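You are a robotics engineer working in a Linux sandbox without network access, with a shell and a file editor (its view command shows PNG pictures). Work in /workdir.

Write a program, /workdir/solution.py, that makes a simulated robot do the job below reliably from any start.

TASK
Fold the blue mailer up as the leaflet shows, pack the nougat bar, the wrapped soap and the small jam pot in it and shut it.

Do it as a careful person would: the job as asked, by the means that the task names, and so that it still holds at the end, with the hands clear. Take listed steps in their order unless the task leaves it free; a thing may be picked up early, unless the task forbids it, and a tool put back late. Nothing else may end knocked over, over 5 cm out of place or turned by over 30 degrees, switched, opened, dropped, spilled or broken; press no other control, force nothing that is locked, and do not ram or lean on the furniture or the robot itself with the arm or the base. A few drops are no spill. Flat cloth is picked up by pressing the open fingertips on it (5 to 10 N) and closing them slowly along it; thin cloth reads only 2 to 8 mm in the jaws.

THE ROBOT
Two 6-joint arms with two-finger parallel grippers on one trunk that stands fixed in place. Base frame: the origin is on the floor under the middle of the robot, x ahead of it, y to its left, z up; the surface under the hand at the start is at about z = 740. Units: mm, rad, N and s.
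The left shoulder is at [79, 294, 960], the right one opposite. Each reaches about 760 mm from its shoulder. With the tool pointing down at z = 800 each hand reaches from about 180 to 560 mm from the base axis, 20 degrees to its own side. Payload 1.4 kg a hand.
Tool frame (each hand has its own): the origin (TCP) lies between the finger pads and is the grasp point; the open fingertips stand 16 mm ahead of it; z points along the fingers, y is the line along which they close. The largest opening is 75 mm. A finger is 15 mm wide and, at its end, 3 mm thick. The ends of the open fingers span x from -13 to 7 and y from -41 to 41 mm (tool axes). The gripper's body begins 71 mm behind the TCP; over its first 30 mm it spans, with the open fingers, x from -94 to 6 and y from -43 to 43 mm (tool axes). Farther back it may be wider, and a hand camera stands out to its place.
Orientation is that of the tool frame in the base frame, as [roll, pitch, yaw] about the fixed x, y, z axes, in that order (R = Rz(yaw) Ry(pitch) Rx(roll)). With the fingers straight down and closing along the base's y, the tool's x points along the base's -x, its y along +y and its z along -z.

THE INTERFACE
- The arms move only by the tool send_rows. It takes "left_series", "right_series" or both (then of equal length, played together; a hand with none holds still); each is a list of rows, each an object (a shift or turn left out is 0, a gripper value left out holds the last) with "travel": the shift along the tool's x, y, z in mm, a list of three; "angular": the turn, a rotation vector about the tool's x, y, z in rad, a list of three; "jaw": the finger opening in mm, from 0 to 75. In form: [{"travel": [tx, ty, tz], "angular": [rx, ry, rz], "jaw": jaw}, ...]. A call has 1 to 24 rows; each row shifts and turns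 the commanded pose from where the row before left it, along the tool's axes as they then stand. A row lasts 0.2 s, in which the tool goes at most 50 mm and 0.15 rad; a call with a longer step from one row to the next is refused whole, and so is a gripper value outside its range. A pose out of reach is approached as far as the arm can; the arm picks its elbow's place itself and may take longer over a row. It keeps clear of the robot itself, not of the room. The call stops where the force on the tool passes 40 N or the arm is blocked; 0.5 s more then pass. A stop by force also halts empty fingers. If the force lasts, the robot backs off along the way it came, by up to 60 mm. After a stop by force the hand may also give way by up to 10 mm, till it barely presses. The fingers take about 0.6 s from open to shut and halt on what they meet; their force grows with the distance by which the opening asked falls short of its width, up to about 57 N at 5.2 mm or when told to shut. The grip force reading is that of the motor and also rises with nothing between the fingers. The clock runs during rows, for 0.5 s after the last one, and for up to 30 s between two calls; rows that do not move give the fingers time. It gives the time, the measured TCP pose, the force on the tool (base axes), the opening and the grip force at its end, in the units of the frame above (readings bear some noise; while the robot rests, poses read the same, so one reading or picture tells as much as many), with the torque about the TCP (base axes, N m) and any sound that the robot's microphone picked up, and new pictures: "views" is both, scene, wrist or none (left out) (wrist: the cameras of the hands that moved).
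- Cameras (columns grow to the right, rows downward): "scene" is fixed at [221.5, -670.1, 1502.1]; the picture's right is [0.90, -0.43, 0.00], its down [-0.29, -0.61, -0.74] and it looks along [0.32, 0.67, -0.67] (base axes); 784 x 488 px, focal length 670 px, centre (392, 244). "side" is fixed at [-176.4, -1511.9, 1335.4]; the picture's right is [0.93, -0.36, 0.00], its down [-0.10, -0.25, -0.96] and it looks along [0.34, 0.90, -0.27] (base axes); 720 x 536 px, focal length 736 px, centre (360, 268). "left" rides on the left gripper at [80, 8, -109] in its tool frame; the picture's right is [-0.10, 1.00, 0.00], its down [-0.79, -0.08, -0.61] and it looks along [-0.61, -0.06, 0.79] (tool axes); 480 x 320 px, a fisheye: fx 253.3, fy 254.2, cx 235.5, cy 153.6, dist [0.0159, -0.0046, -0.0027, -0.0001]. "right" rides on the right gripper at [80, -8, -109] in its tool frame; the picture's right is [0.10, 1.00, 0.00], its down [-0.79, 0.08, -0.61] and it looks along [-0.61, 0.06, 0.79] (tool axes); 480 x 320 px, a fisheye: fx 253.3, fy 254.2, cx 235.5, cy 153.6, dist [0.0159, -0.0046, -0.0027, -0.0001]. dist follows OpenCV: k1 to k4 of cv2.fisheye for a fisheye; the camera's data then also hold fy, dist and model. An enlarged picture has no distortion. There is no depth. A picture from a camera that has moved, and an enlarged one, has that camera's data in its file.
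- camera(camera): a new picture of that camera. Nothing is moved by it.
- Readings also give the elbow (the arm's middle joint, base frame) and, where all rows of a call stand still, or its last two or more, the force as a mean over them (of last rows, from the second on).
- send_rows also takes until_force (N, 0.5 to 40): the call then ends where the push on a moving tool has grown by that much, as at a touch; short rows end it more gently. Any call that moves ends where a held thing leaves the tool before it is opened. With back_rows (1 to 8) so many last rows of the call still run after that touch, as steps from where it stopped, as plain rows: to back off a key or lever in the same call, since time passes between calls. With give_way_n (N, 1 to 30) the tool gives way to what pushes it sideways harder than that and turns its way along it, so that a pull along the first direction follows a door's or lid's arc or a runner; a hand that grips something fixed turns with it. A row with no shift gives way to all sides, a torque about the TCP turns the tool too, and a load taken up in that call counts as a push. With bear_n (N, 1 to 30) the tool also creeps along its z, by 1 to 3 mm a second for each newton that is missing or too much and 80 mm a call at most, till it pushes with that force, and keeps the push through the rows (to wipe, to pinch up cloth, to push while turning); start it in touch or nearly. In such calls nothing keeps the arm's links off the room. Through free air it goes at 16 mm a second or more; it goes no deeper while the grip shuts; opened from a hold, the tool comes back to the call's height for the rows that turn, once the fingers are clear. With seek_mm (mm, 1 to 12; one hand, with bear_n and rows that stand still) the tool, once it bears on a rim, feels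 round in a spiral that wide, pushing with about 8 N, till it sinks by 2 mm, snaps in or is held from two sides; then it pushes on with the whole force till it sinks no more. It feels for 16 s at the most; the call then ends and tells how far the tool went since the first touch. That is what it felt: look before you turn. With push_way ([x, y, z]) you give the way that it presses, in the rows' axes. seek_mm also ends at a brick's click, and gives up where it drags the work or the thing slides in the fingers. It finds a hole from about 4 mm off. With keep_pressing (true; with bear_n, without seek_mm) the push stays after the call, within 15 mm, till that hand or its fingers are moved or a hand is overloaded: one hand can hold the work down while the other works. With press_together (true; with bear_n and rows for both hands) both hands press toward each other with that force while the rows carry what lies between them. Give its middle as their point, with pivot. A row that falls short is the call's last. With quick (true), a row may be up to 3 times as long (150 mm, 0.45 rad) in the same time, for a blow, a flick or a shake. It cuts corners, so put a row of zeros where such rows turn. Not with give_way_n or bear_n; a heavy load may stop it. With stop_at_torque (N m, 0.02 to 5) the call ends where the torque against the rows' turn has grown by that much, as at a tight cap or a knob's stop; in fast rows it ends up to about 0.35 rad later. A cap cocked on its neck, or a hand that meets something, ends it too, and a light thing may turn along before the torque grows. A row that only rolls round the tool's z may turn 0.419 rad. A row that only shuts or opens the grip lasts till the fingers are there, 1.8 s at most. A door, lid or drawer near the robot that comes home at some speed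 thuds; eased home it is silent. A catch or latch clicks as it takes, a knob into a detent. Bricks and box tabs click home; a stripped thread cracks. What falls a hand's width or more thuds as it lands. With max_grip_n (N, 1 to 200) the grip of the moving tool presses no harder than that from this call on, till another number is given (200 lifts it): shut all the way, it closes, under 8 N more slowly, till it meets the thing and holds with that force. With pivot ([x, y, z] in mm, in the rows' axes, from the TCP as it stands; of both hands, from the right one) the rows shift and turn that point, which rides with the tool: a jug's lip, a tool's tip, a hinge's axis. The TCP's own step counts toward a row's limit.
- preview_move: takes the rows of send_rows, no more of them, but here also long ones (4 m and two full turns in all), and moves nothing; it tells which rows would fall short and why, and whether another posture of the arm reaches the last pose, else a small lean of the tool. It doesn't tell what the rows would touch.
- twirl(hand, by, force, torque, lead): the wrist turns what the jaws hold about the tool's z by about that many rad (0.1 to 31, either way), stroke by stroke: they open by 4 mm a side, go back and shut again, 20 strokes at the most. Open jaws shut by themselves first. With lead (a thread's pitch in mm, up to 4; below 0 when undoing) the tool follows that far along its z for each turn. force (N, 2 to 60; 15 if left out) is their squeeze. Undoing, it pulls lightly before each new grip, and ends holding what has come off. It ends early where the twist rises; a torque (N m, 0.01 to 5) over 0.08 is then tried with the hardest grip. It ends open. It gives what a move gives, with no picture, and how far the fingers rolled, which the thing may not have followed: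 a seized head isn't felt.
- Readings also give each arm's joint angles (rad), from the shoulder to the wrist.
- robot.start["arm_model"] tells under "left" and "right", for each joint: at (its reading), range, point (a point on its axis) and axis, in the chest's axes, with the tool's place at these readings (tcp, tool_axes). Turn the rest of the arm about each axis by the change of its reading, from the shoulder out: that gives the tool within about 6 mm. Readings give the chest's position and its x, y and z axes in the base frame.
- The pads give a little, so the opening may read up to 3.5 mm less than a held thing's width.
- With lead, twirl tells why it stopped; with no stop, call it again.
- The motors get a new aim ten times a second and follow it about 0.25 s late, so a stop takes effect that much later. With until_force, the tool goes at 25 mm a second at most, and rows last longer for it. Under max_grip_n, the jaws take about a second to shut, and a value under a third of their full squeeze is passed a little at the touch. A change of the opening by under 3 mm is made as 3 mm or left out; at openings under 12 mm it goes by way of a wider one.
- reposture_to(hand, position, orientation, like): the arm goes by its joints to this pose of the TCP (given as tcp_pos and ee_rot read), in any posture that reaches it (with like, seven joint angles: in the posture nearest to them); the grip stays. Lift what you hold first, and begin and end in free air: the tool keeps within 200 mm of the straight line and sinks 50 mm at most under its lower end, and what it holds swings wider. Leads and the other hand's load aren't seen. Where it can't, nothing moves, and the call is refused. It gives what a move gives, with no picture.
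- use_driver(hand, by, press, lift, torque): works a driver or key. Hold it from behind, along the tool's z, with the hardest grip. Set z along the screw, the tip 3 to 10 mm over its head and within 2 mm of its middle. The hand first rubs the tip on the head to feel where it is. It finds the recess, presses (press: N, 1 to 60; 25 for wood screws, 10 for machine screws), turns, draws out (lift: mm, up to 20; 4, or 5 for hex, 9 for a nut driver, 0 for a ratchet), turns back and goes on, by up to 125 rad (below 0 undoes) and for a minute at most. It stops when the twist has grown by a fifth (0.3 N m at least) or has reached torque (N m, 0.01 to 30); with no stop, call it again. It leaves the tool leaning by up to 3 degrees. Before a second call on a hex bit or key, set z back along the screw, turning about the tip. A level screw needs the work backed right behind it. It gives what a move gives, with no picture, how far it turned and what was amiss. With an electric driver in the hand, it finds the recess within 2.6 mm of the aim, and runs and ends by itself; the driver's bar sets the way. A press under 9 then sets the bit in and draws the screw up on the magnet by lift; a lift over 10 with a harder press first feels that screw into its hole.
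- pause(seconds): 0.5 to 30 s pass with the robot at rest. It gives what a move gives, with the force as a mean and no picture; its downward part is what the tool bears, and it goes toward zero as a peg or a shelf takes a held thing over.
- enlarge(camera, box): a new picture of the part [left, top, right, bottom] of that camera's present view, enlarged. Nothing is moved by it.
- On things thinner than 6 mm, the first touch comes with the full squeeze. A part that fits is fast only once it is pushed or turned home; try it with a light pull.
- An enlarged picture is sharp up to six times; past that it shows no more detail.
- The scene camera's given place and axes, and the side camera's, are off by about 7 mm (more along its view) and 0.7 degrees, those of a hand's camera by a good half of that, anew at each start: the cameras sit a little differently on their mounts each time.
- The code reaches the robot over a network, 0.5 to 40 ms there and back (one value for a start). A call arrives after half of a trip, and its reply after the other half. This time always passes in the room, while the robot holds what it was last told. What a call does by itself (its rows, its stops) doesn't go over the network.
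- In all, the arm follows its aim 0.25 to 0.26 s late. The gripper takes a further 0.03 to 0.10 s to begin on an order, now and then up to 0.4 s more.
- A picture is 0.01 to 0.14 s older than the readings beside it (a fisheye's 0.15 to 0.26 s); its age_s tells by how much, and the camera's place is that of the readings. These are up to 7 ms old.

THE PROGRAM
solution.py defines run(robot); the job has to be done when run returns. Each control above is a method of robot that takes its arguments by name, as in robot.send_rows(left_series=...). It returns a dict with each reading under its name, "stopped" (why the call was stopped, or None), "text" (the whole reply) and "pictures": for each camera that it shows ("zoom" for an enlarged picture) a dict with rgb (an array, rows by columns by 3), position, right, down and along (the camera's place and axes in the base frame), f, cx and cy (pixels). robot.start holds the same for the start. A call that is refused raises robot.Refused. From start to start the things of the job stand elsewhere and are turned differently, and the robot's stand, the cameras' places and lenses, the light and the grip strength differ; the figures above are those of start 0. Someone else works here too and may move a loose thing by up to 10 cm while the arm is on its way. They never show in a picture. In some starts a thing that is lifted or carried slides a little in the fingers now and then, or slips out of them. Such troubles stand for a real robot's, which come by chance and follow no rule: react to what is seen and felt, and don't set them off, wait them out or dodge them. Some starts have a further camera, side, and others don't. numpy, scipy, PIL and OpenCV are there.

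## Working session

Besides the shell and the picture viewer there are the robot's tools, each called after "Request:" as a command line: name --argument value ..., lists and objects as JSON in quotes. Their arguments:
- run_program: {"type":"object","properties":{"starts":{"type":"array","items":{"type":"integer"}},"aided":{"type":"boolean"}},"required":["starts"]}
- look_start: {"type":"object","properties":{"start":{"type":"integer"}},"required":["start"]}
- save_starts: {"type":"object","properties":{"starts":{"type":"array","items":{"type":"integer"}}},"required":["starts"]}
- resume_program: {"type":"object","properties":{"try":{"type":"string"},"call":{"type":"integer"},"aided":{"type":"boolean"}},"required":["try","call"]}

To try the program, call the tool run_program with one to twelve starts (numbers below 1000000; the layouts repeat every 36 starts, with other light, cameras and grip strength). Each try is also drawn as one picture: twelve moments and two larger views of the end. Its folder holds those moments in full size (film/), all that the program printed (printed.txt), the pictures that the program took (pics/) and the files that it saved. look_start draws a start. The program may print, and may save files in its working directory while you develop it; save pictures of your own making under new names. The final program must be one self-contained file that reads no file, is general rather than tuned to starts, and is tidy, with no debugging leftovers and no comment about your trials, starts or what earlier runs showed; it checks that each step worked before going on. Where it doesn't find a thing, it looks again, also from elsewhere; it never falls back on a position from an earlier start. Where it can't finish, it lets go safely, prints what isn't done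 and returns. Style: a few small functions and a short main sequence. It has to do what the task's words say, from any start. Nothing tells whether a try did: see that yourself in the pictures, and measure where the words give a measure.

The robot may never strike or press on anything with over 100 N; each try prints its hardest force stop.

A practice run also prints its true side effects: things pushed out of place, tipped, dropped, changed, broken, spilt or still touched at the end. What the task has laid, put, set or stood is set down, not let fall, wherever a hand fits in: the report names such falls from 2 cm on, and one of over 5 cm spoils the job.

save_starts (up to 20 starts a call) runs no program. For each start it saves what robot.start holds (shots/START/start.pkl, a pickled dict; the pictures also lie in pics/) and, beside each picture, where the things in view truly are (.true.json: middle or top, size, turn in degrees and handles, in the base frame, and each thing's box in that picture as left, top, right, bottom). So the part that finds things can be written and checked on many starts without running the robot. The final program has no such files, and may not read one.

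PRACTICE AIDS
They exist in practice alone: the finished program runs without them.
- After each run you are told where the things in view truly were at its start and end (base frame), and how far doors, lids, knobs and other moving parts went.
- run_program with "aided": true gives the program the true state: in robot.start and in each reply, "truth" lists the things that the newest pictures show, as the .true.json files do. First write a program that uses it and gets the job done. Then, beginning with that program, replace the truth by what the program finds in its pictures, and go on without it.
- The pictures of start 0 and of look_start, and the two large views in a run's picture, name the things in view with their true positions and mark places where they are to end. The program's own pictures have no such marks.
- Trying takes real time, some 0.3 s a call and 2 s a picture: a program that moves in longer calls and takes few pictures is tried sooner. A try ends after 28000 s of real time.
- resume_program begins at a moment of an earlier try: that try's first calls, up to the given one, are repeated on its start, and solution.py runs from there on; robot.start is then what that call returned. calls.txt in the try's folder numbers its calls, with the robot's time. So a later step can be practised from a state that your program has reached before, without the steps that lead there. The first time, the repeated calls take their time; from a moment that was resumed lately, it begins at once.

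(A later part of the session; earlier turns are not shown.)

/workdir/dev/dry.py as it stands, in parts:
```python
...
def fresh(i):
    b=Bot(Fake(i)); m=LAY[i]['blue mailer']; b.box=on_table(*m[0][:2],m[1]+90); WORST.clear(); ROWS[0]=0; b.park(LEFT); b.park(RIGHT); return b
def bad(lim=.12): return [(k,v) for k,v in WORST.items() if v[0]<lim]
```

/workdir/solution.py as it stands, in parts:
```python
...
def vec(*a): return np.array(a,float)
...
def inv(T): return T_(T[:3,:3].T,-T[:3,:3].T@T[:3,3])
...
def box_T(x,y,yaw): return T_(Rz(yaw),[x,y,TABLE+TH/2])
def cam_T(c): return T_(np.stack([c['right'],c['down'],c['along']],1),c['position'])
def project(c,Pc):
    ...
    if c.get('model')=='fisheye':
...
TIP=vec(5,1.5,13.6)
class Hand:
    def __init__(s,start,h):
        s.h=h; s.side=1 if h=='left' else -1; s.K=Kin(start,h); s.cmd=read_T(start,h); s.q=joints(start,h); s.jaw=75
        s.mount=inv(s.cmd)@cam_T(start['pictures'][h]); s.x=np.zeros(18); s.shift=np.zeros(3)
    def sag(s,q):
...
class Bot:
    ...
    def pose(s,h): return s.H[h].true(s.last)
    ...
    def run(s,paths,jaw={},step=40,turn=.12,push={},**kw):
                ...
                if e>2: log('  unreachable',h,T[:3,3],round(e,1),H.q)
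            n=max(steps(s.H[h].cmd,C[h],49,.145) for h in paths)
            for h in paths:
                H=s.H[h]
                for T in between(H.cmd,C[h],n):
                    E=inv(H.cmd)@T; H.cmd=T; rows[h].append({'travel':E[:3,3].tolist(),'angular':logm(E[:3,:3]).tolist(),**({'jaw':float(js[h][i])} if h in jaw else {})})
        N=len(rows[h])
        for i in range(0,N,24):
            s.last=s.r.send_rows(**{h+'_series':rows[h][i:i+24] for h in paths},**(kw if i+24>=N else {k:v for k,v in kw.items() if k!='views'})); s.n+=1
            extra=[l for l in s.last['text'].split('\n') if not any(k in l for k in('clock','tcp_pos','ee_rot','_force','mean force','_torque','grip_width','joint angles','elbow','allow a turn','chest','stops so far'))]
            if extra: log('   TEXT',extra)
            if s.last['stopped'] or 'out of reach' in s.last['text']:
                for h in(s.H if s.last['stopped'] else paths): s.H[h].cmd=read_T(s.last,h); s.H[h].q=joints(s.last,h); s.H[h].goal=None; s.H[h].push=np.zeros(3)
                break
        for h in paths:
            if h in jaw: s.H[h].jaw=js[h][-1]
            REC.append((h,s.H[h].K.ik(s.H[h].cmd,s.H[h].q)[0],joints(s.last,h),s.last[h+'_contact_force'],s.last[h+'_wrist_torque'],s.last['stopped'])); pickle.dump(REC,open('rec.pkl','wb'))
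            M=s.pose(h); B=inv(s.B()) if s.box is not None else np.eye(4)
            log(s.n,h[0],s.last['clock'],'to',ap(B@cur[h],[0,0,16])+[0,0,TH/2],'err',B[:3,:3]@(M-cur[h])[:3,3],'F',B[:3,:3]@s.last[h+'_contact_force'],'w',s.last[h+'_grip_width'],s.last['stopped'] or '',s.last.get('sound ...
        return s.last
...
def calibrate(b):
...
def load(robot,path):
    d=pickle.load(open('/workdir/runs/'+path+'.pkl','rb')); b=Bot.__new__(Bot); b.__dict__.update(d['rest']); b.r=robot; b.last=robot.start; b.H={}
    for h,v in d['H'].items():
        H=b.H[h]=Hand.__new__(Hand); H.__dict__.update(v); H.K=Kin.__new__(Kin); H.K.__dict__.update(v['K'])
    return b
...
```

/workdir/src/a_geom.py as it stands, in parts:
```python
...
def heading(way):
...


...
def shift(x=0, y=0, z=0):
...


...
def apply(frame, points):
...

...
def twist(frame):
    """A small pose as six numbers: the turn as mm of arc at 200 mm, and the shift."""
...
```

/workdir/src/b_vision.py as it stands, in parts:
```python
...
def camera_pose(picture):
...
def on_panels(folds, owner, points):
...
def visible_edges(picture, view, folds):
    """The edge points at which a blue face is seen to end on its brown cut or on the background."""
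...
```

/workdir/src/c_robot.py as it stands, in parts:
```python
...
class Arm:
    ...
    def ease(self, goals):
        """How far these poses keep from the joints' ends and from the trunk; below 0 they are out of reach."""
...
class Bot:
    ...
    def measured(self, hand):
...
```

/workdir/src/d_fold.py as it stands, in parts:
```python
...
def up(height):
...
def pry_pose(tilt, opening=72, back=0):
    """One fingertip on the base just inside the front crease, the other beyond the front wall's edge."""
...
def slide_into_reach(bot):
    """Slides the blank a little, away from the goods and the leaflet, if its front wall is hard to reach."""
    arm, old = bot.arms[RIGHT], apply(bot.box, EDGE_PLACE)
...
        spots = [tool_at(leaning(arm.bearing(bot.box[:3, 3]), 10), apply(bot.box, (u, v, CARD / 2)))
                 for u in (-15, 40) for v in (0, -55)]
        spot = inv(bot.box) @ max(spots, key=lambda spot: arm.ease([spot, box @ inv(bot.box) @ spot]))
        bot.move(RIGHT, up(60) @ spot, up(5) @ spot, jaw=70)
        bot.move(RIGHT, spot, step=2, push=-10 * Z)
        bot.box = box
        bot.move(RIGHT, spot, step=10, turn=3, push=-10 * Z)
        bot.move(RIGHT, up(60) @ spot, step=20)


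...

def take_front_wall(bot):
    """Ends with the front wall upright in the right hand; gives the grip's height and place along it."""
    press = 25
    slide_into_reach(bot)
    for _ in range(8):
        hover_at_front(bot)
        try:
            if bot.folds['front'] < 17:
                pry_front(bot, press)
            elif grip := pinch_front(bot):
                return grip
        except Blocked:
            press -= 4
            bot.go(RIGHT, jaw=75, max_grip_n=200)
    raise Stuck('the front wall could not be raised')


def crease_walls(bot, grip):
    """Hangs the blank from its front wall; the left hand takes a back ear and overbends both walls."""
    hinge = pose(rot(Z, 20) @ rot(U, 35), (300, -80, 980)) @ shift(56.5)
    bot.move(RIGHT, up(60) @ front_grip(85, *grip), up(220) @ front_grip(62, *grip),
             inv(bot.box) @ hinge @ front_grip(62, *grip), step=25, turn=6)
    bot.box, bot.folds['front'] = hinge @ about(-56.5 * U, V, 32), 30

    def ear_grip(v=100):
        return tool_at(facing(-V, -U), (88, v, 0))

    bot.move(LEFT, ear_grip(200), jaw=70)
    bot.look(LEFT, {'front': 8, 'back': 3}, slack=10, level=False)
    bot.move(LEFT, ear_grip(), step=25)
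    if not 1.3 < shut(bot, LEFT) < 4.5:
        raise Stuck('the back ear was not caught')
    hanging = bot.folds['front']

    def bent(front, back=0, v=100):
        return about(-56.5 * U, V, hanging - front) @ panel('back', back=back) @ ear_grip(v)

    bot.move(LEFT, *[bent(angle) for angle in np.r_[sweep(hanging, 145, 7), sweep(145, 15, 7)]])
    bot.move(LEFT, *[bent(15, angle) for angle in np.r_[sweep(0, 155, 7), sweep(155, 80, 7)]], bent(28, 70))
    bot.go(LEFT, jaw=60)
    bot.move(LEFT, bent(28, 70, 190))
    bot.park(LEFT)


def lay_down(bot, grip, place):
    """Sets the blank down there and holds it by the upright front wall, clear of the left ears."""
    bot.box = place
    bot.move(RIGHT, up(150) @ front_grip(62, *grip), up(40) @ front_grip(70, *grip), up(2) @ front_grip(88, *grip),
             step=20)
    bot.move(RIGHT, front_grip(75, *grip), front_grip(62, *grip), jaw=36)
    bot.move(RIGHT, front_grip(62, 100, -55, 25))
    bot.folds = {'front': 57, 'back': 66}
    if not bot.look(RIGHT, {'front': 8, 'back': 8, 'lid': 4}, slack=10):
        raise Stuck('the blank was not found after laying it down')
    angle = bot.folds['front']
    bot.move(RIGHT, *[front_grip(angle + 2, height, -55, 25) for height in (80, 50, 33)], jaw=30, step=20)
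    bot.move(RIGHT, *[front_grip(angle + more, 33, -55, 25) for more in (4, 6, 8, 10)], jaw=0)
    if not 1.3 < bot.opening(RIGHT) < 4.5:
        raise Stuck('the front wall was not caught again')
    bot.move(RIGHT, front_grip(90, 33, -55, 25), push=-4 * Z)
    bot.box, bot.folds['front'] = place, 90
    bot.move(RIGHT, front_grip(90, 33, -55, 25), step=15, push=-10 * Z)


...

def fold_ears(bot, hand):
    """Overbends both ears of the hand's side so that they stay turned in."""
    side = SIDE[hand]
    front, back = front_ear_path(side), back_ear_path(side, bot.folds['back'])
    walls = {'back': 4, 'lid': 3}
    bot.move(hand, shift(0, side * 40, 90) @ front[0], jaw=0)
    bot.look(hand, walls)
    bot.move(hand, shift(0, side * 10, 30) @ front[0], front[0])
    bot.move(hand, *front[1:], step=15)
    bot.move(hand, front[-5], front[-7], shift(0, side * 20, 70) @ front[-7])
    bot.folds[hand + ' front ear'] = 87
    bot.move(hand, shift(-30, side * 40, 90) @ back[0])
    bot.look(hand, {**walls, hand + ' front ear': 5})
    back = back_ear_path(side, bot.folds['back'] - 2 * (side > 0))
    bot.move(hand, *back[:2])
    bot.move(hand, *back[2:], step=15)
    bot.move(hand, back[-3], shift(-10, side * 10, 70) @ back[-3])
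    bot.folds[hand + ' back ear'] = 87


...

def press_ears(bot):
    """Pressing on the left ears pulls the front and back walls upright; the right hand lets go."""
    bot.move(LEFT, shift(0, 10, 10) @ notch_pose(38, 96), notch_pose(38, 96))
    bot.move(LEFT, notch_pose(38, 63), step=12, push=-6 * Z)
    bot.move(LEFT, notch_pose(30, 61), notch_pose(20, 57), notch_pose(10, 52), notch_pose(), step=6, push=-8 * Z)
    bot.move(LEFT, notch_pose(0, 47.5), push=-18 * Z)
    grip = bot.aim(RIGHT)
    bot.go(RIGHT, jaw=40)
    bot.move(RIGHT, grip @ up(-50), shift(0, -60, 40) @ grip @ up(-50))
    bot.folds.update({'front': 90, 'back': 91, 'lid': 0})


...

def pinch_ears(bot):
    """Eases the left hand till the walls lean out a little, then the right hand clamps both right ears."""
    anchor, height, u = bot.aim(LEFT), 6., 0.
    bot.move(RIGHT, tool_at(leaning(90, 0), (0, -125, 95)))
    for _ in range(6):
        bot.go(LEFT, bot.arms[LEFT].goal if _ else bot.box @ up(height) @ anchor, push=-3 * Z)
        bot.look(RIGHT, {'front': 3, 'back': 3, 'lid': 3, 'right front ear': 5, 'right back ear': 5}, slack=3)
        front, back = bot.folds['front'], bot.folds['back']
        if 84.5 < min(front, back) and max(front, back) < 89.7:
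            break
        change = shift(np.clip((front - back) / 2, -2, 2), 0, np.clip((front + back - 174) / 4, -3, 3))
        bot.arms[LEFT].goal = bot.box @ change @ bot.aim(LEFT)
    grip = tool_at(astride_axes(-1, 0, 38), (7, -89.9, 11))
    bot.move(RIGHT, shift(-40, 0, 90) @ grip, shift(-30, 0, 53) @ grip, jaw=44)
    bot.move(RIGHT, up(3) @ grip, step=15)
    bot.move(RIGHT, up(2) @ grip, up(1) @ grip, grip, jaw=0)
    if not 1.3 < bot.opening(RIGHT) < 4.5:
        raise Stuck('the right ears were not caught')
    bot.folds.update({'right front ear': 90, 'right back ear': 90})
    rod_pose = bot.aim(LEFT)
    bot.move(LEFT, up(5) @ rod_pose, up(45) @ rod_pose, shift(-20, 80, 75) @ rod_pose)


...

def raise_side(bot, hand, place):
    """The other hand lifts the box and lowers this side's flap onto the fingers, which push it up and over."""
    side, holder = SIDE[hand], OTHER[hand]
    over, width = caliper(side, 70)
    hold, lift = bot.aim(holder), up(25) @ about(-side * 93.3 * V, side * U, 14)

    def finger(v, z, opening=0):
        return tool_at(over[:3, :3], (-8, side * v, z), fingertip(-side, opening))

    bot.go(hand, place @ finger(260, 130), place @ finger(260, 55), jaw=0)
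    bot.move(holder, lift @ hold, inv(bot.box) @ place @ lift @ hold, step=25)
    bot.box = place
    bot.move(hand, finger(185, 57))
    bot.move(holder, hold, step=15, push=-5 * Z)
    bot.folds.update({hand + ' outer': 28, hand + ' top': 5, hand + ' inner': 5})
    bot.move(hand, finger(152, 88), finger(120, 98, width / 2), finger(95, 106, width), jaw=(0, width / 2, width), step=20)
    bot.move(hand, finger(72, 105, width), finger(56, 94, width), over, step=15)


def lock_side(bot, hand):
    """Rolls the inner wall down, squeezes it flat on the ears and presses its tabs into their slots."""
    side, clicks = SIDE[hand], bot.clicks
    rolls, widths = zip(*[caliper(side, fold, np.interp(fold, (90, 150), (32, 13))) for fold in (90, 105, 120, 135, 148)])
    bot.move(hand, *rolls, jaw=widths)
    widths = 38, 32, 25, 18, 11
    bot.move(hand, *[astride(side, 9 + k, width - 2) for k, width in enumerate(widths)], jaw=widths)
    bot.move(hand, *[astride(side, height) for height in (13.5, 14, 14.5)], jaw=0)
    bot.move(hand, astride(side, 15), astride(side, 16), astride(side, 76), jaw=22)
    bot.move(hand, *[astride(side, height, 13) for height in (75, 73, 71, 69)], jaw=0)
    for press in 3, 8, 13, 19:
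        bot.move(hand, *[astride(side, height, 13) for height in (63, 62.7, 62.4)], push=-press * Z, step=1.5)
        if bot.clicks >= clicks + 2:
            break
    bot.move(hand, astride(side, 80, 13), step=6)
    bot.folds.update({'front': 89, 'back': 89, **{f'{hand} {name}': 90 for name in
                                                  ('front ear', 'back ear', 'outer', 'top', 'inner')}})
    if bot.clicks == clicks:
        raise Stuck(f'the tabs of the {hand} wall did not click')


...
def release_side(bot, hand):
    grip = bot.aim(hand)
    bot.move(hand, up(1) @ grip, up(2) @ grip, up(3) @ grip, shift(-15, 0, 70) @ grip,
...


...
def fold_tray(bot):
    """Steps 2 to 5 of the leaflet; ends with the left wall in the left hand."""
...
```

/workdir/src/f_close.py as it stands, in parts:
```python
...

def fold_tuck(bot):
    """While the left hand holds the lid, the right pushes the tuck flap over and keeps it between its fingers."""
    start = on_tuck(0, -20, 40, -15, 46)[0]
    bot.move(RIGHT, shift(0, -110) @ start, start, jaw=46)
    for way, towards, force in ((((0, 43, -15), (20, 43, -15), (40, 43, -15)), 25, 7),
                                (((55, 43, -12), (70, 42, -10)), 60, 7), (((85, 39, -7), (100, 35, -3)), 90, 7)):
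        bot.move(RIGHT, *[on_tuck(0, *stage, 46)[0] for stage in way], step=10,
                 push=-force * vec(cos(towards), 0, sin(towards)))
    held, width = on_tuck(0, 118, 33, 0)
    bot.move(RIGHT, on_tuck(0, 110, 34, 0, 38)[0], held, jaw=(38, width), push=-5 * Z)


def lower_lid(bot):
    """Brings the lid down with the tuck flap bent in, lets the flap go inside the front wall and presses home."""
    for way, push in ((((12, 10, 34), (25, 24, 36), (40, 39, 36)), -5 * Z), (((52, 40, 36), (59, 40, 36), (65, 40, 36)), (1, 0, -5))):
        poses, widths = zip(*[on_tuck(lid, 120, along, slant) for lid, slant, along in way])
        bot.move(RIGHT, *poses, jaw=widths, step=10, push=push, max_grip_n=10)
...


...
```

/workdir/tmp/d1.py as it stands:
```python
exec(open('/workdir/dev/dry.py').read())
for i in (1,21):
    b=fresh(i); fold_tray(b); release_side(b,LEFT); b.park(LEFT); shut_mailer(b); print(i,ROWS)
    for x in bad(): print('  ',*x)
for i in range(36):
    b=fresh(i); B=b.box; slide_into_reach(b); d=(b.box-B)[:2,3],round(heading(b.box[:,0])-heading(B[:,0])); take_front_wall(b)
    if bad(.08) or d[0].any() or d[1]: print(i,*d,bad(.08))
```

```bash
cd /workdir; python3 - <<'E'
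s=open('src/d_fold.py').read()
a=s.index("    shifts = [(x, y, turn)"); b=s.index("    if x or y or turn:")
s=s[:a]+'''    needed = up(45) @ pry_pose(-14), pry_pose(-14), pry_pose(34)
    changes = [(x, y, turn) for x in (0, -25, 25, 50) for y in range(0, -181, -30) for turn in range(-40, 41, 10)]
    best, box = -np.inf, bot.box
    for x, y, turn in sorted(changes, key=lambda change: norm(vec(*change) * (1, 1, 4))):
        moved = shift(x, y) @ bot.box @ pose(rot(Z, turn))
        new = apply(moved, EDGE_PLACE)
        left_edge = np.where(abs(new[:, :1] - old[:, 0]) < 25, old[:, 1], -70).max(1)
        if (best < .1 and new[:, 0].max() < max(old[:, 0].max() + 10, 600) and new[:, 0].min() > old[:, 0].min() - 30
                and (new[:, 1] < left_edge + 3).all()):
            best, box = max((best, box), (arm.ease([moved @ goal for goal in needed]), moved), key=lambda pair: pair[0])
    if not np.allclose(box, bot.box):
'''+s[b+len("    if x or y or turn:\n"):]
s=s.replace("""shift(-30, 0, 70) @ grip,
             shift(-40, SIDE[hand] * 90, 110) @ grip, jaw=28)""","""shift(-15, 0, 70) @ grip,
             shift(-10, SIDE[hand] * 90, 100) @ grip, jaw=28)""")
open('src/d_fold.py','w').write(s)
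E
cat > dev/hooks.py <<'E'

# ======================= dev hooks
import pickle,sys,traceback
np.set_printoptions(precision=1,suppress=True,linewidth=200)
LOG=open('log.txt','w'); DEV={'n':0,'k':0,'truth':{}}
def log(*a): print(*a,file=LOG,flush=True)
def _short(n): return ''.join(w[0] for w in n.split()[2:])
def truth(r):
    for t in r.get('truth',[]): DEV['truth'][t['name']]=t
    T=r.get('truth',[])
    return ' '.join(f"{_short(t['name'])}={t['now']:.0f}" for t in T if 'now' in t and abs(t['now'])>3.5 and not 87.5<t['now']<92)+' '+' '.join(f"[{t['centre'][0]:.0f},{t['centre'][1]:.0f},{t['centre'][2]-741:.0f}] y{(t['yaw']+270)%360-180:.0f} t{t['tilt']}" for t in T if t['name']=='blue mailer')
class Counter:
    def __init__(s,r): s.r=r; s.start=r.start; s.Refused=r.Refused
    def __getattr__(s,k):
        def f(**kw):
            DEV['n']+=1; r=getattr(s.r,k)(**kw); DEV['last']=r
            if k=='send_rows':
                x=[l for l in r['text'].split('\n') if any(w in l for w in('heard','stopped','out of reach'))]
                if x: log('   TEXT',DEV['n'],' | '.join(x)[:150])
            return r
        return f
def _caller():
    f=sys._getframe(2)
    while f.f_code.co_name in('move','go','park','shut','<listcomp>'): f=f.f_back
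    return f.f_code.co_name
_go=Bot.go
def go(s,h,*g,**k):
    try: _go(s,h,*g,**k)
    finally:
        Bi=inv(s.box); G=s.arms[h].goal; r=s.reply; I=lambda v:','.join(f'{x:.0f}' for x in v)
        log(DEV['n'],h[0],f"{r['clock']:.0f}",_caller(),'to',I(apply(Bi@G,TIP)),'e',I(Bi[:3,:3]@(apply(s.measured(h),TIP)-apply(G,TIP))),'F',I(Bi[:3,:3]@r[h+'_contact_force']),'w',r[h+'_grip_width'],'|',truth(r))
Bot.go=go
_photo=Bot.photograph
def photograph(s,h): DEV['pic']=_photo(s,h); return DEV['pic']
Bot.photograph=photograph
def overlay(pic,view,folds,k=2):
    im=cv2.resize(pic['rgb'][...,::-1],None,fx=k,fy=k,interpolation=cv2.INTER_CUBIC); im=np.uint8(255*(im/255)**.75)
    P,seen=visible_edges(pic,view,folds)
    for u,v in project(pic,view,on_panels(folds,EDGE_PANEL[seen],P[seen]))*k: cv2.circle(im,(int(u),int(v)),1,(0,255,0),-1)
    return im
_fit=fit_mailer
def fit_mailer(*a,**k):
    r=_fit(*a,**k); DEV.setdefault('fits',[]).append(r[0]); return r
_look=Bot.look
def look(s,h,loose={},*a,**k):
    box,folds=s.box,dict(s.folds); DEV['fits']=[]; ok=_look(s,h,loose,*a,**k); pic,cam=DEV['pic']; DEV['k']+=1; T=DEV['last'].get('truth',[])
    cv2.imwrite(f"s{DEV['k']:03d}.png",overlay(pic,inv(s.box)@cam,s.folds)); pickle.dump((pic,cam,box,folds,loose,a,k,T),open(f"look{DEV['k']:03d}.pkl",'wb'))
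    tr={t['name'][12:].replace(' wall','').replace('lid wing','wing').replace(' flap',''):t['now'] for t in T if 'now' in t}
    log('  LOOK',DEV['k'],h[0],_caller(),f"n={max(DEV['fits'])}/{visible_edges(pic,inv(s.box)@cam,s.folds)[1].sum()}",'d',twist(inv(box)@s.box).round(0),f'box {s.box[0,3]:.0f},{s.box[1,3]:.0f},{heading(s.box[:,0]):.1f}',' '.join(f"{_short('a b '+n)}={s.folds.get(n,0):.1f}({tr.get(n,'?')})" for n in loose),'|',truth(DEV['last']).split('[')[-1] if T else '')
    return ok
Bot.look=look
_solve=solve_flaws
def solve_flaws(b,sights): r=_solve(b,sights); log('  cal',len(sights),round(r,1)); return r
def save(b,name,**extra):
    pickle.dump(({h:a.__dict__ for h,a in b.arms.items()},{k:v for k,v in b.__dict__.items() if k not in('robot','reply','arms')},DEV['n'],extra),open(name+'.pkl','wb')); log('SAVED',name,'at call',DEV['n'])
def load(robot,path):
    A,rest,DEV['n'],extra=pickle.load(open('/workdir/runs/'+path+'.pkl','rb')); b=Bot.__new__(Bot); b.__dict__.update(rest); b.robot=Counter(robot); b.reply=robot.start; b.arms={}; b.extra=extra
    for h,d in A.items(): b.arms[h]=Arm.__new__(Arm); b.arms[h].__dict__.update(d)
    return b
def snap(b,cam='side',half=170,at=(0,0,60)):
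    cams=DEV.setdefault('cams',{})
    if cam not in cams:
        try: cams[cam]=b.robot.camera(camera=cam)['pictures'][cam]
        except Exception: DEV['n']-=1; return snap(b,'scene',half,at)
    c=cams[cam]; P=apply(b.box,at); u,v=project(c,camera_pose(c),P); k=half*c['f']/norm(P-c['position']); H,W=c['rgb'].shape[:2]
    r=b.robot.enlarge(camera=cam,box=[max(0,int(u-k*W/H)),max(0,int(v-k)),min(W,int(u+k*W/H)),min(H,int(v+k))])
    DEV['k']+=1; cv2.imwrite(f"s{DEV['k']:03d}.png",r['pictures']['zoom']['rgb'][...,::-1]); log('   SNAP',DEV['k'],truth(r))
def _stage(name):
    f=globals()[name]
    def g(b,*a,**k):
        save(b,'_'.join([name]+[x for x in a if isinstance(x,str)]).replace(' ','_'),args=a)
        try: return f(b,*a,**k)
        except Exception as e:
            if not getattr(e,'seen',0): e.seen=1; log('FAIL',repr(e) if isinstance(e,Stuck) else traceback.format_exc())
            raise
    globals()[name]=g
for _n in('take_front_wall','crease_walls','lay_down','fold_ears','press_ears','pinch_ears','raise_side','lock_side','pack_goods','pack','shut_mailer','fold_tuck','lower_lid'):
    if _n in globals(): _stage(_n)
E
cat > dev/mk.sh <<'E'
cd /workdir; cat src/[a-g]_*.py dev/hooks.py - > solution.py
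E
cat > dev/lg.sh <<'E'
# usage: lg.sh [grep-regex] [ids|-] [ncols] [run]
cd /workdir; d=$(ls -dt runs/${4:-*}* | head -1); echo $d; tr -s ' ' < $d/log.txt | sed -E 's/\[ /[/g; s/\. / /g; s/-0([, ])/0\1/g' | grep -E "${1:-.}" | cut -c1-200; [ "${2:--}" != 0 ] && python3 dev/sheet.py $d ${2:--} ${3:-4}
E
cat dev/sheet.py; python3 tmp/d1.py | sed 's/np.float64//g' | cut -c1-200
sh dev/mk.sh <<'E'
def run(robot):
    b=Bot(Counter(robot))
    try:
        calibrate(b); log('tips',b.arms[LEFT].tip_offset,b.arms[RIGHT].tip_offset); fold_tray(b); save(b,'tray')
    except Stuck as e: log('STUCK',e)
    snap(b)
E
```

```text
import sys,glob,cv2,numpy as np
d=sys.argv[1]; d=d if '/' in d else sorted(glob.glob(f'runs/{d}*'))[0]
fs=sorted(glob.glob(d+'/s[0-9]*.png'))
if len(sys.argv)>2 and sys.argv[2]!='-': k=[int(a) for a in sys.argv[2].split(',')]; fs=[f for f in fs if int(f[-7:-4]) in k]
nc=int(sys.argv[3]) if len(sys.argv)>3 else 4; w=min(1440//nc,440); h=w*3//4; ims=[]
for f in fs:
    im=cv2.imread(f); s=min(w/im.shape[1],h/im.shape[0]); im=cv2.resize(im,None,fx=s,fy=s,interpolation=cv2.INTER_AREA)
    t=np.zeros((h,w,3),'u1'); t[:im.shape[0],:im.shape[1]]=(255*(im[:h,:w]/255.)**.75); cv2.putText(t,str(int(f[-7:-4])),(4,20),0,.7,(0,255,255),2); ims.append(t)
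while len(ims)%nc: ims.append(ims[0]*0)
if ims: cv2.imwrite('tmp/a.png',np.vstack([np.hstack(ims[i:i+nc]) for i in range(0,len(ims),nc)]))
1 [260.0000000000001]
   ('park', 186, 'l') ((0.08), 'q4')
   ('lay_down', 167, 'r') ((0.06), 'q3')
   ('lay_down', 168, 'r') ((0.11), 'q3')
   ('fold_ears', 210, 'r') ((0.1), 'q6')
   ('release_side', 336, 'r') ((0.06), 'body')
   ('raise_side', 295, 'r') ((0.08), 'body')
   ('squeeze_wing', 15, 'r') ((0.08), 'q4')
21 [268.60000000000014]
   ('lay_down', 167, 'r') ((0.11), 'q3')
   ('squeeze_wing', 15, 'r') ((0.04), 'q4')
5 [-25. -30.] -10 []
7 [-25. -30.] 0 []
8 [-25. -30.] 0 []
9 [  25. -120.] -10 []
10 [-25.   0.] 0 []
19 [0. 0.] -10 []
20 [-25. -30.] -10 []
21 [-25. -60.] -10 []
23 [-25. -30.] 0 []
24 [-25.   0.] -10 []
27 [-25. -30.] -10 []
29 [-25. -30.] -10 []
31 [-25. -30.] -10 []
```

```bash
cd /workdir; wc -l src/*.py dev/hooks.py; cat dev/mk.sh dev/lg.sh
```

```text
  175 src/a_geom.py
  170 src/b_vision.py
  289 src/c_robot.py
  368 src/d_fold.py
   84 src/f_close.py
   78 dev/hooks.py
 1164 total
cd /workdir; cat src/[a-g]_*.py dev/hooks.py - > solution.py
# usage: lg.sh [grep-regex] [ids|-] [ncols] [run]
cd /workdir; d=$(ls -dt runs/${4:-*}* | head -1); echo $d; tr -s ' ' < $d/log.txt | sed -E 's/\[ /[/g; s/\. / /g; s/-0([, ])/0\1/g' | grep -E "${1:-.}" | cut -c1-200; [ "${2:--}" != 0 ] && python3 dev/sheet.py $d ${2:--} ${3:-4}
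```

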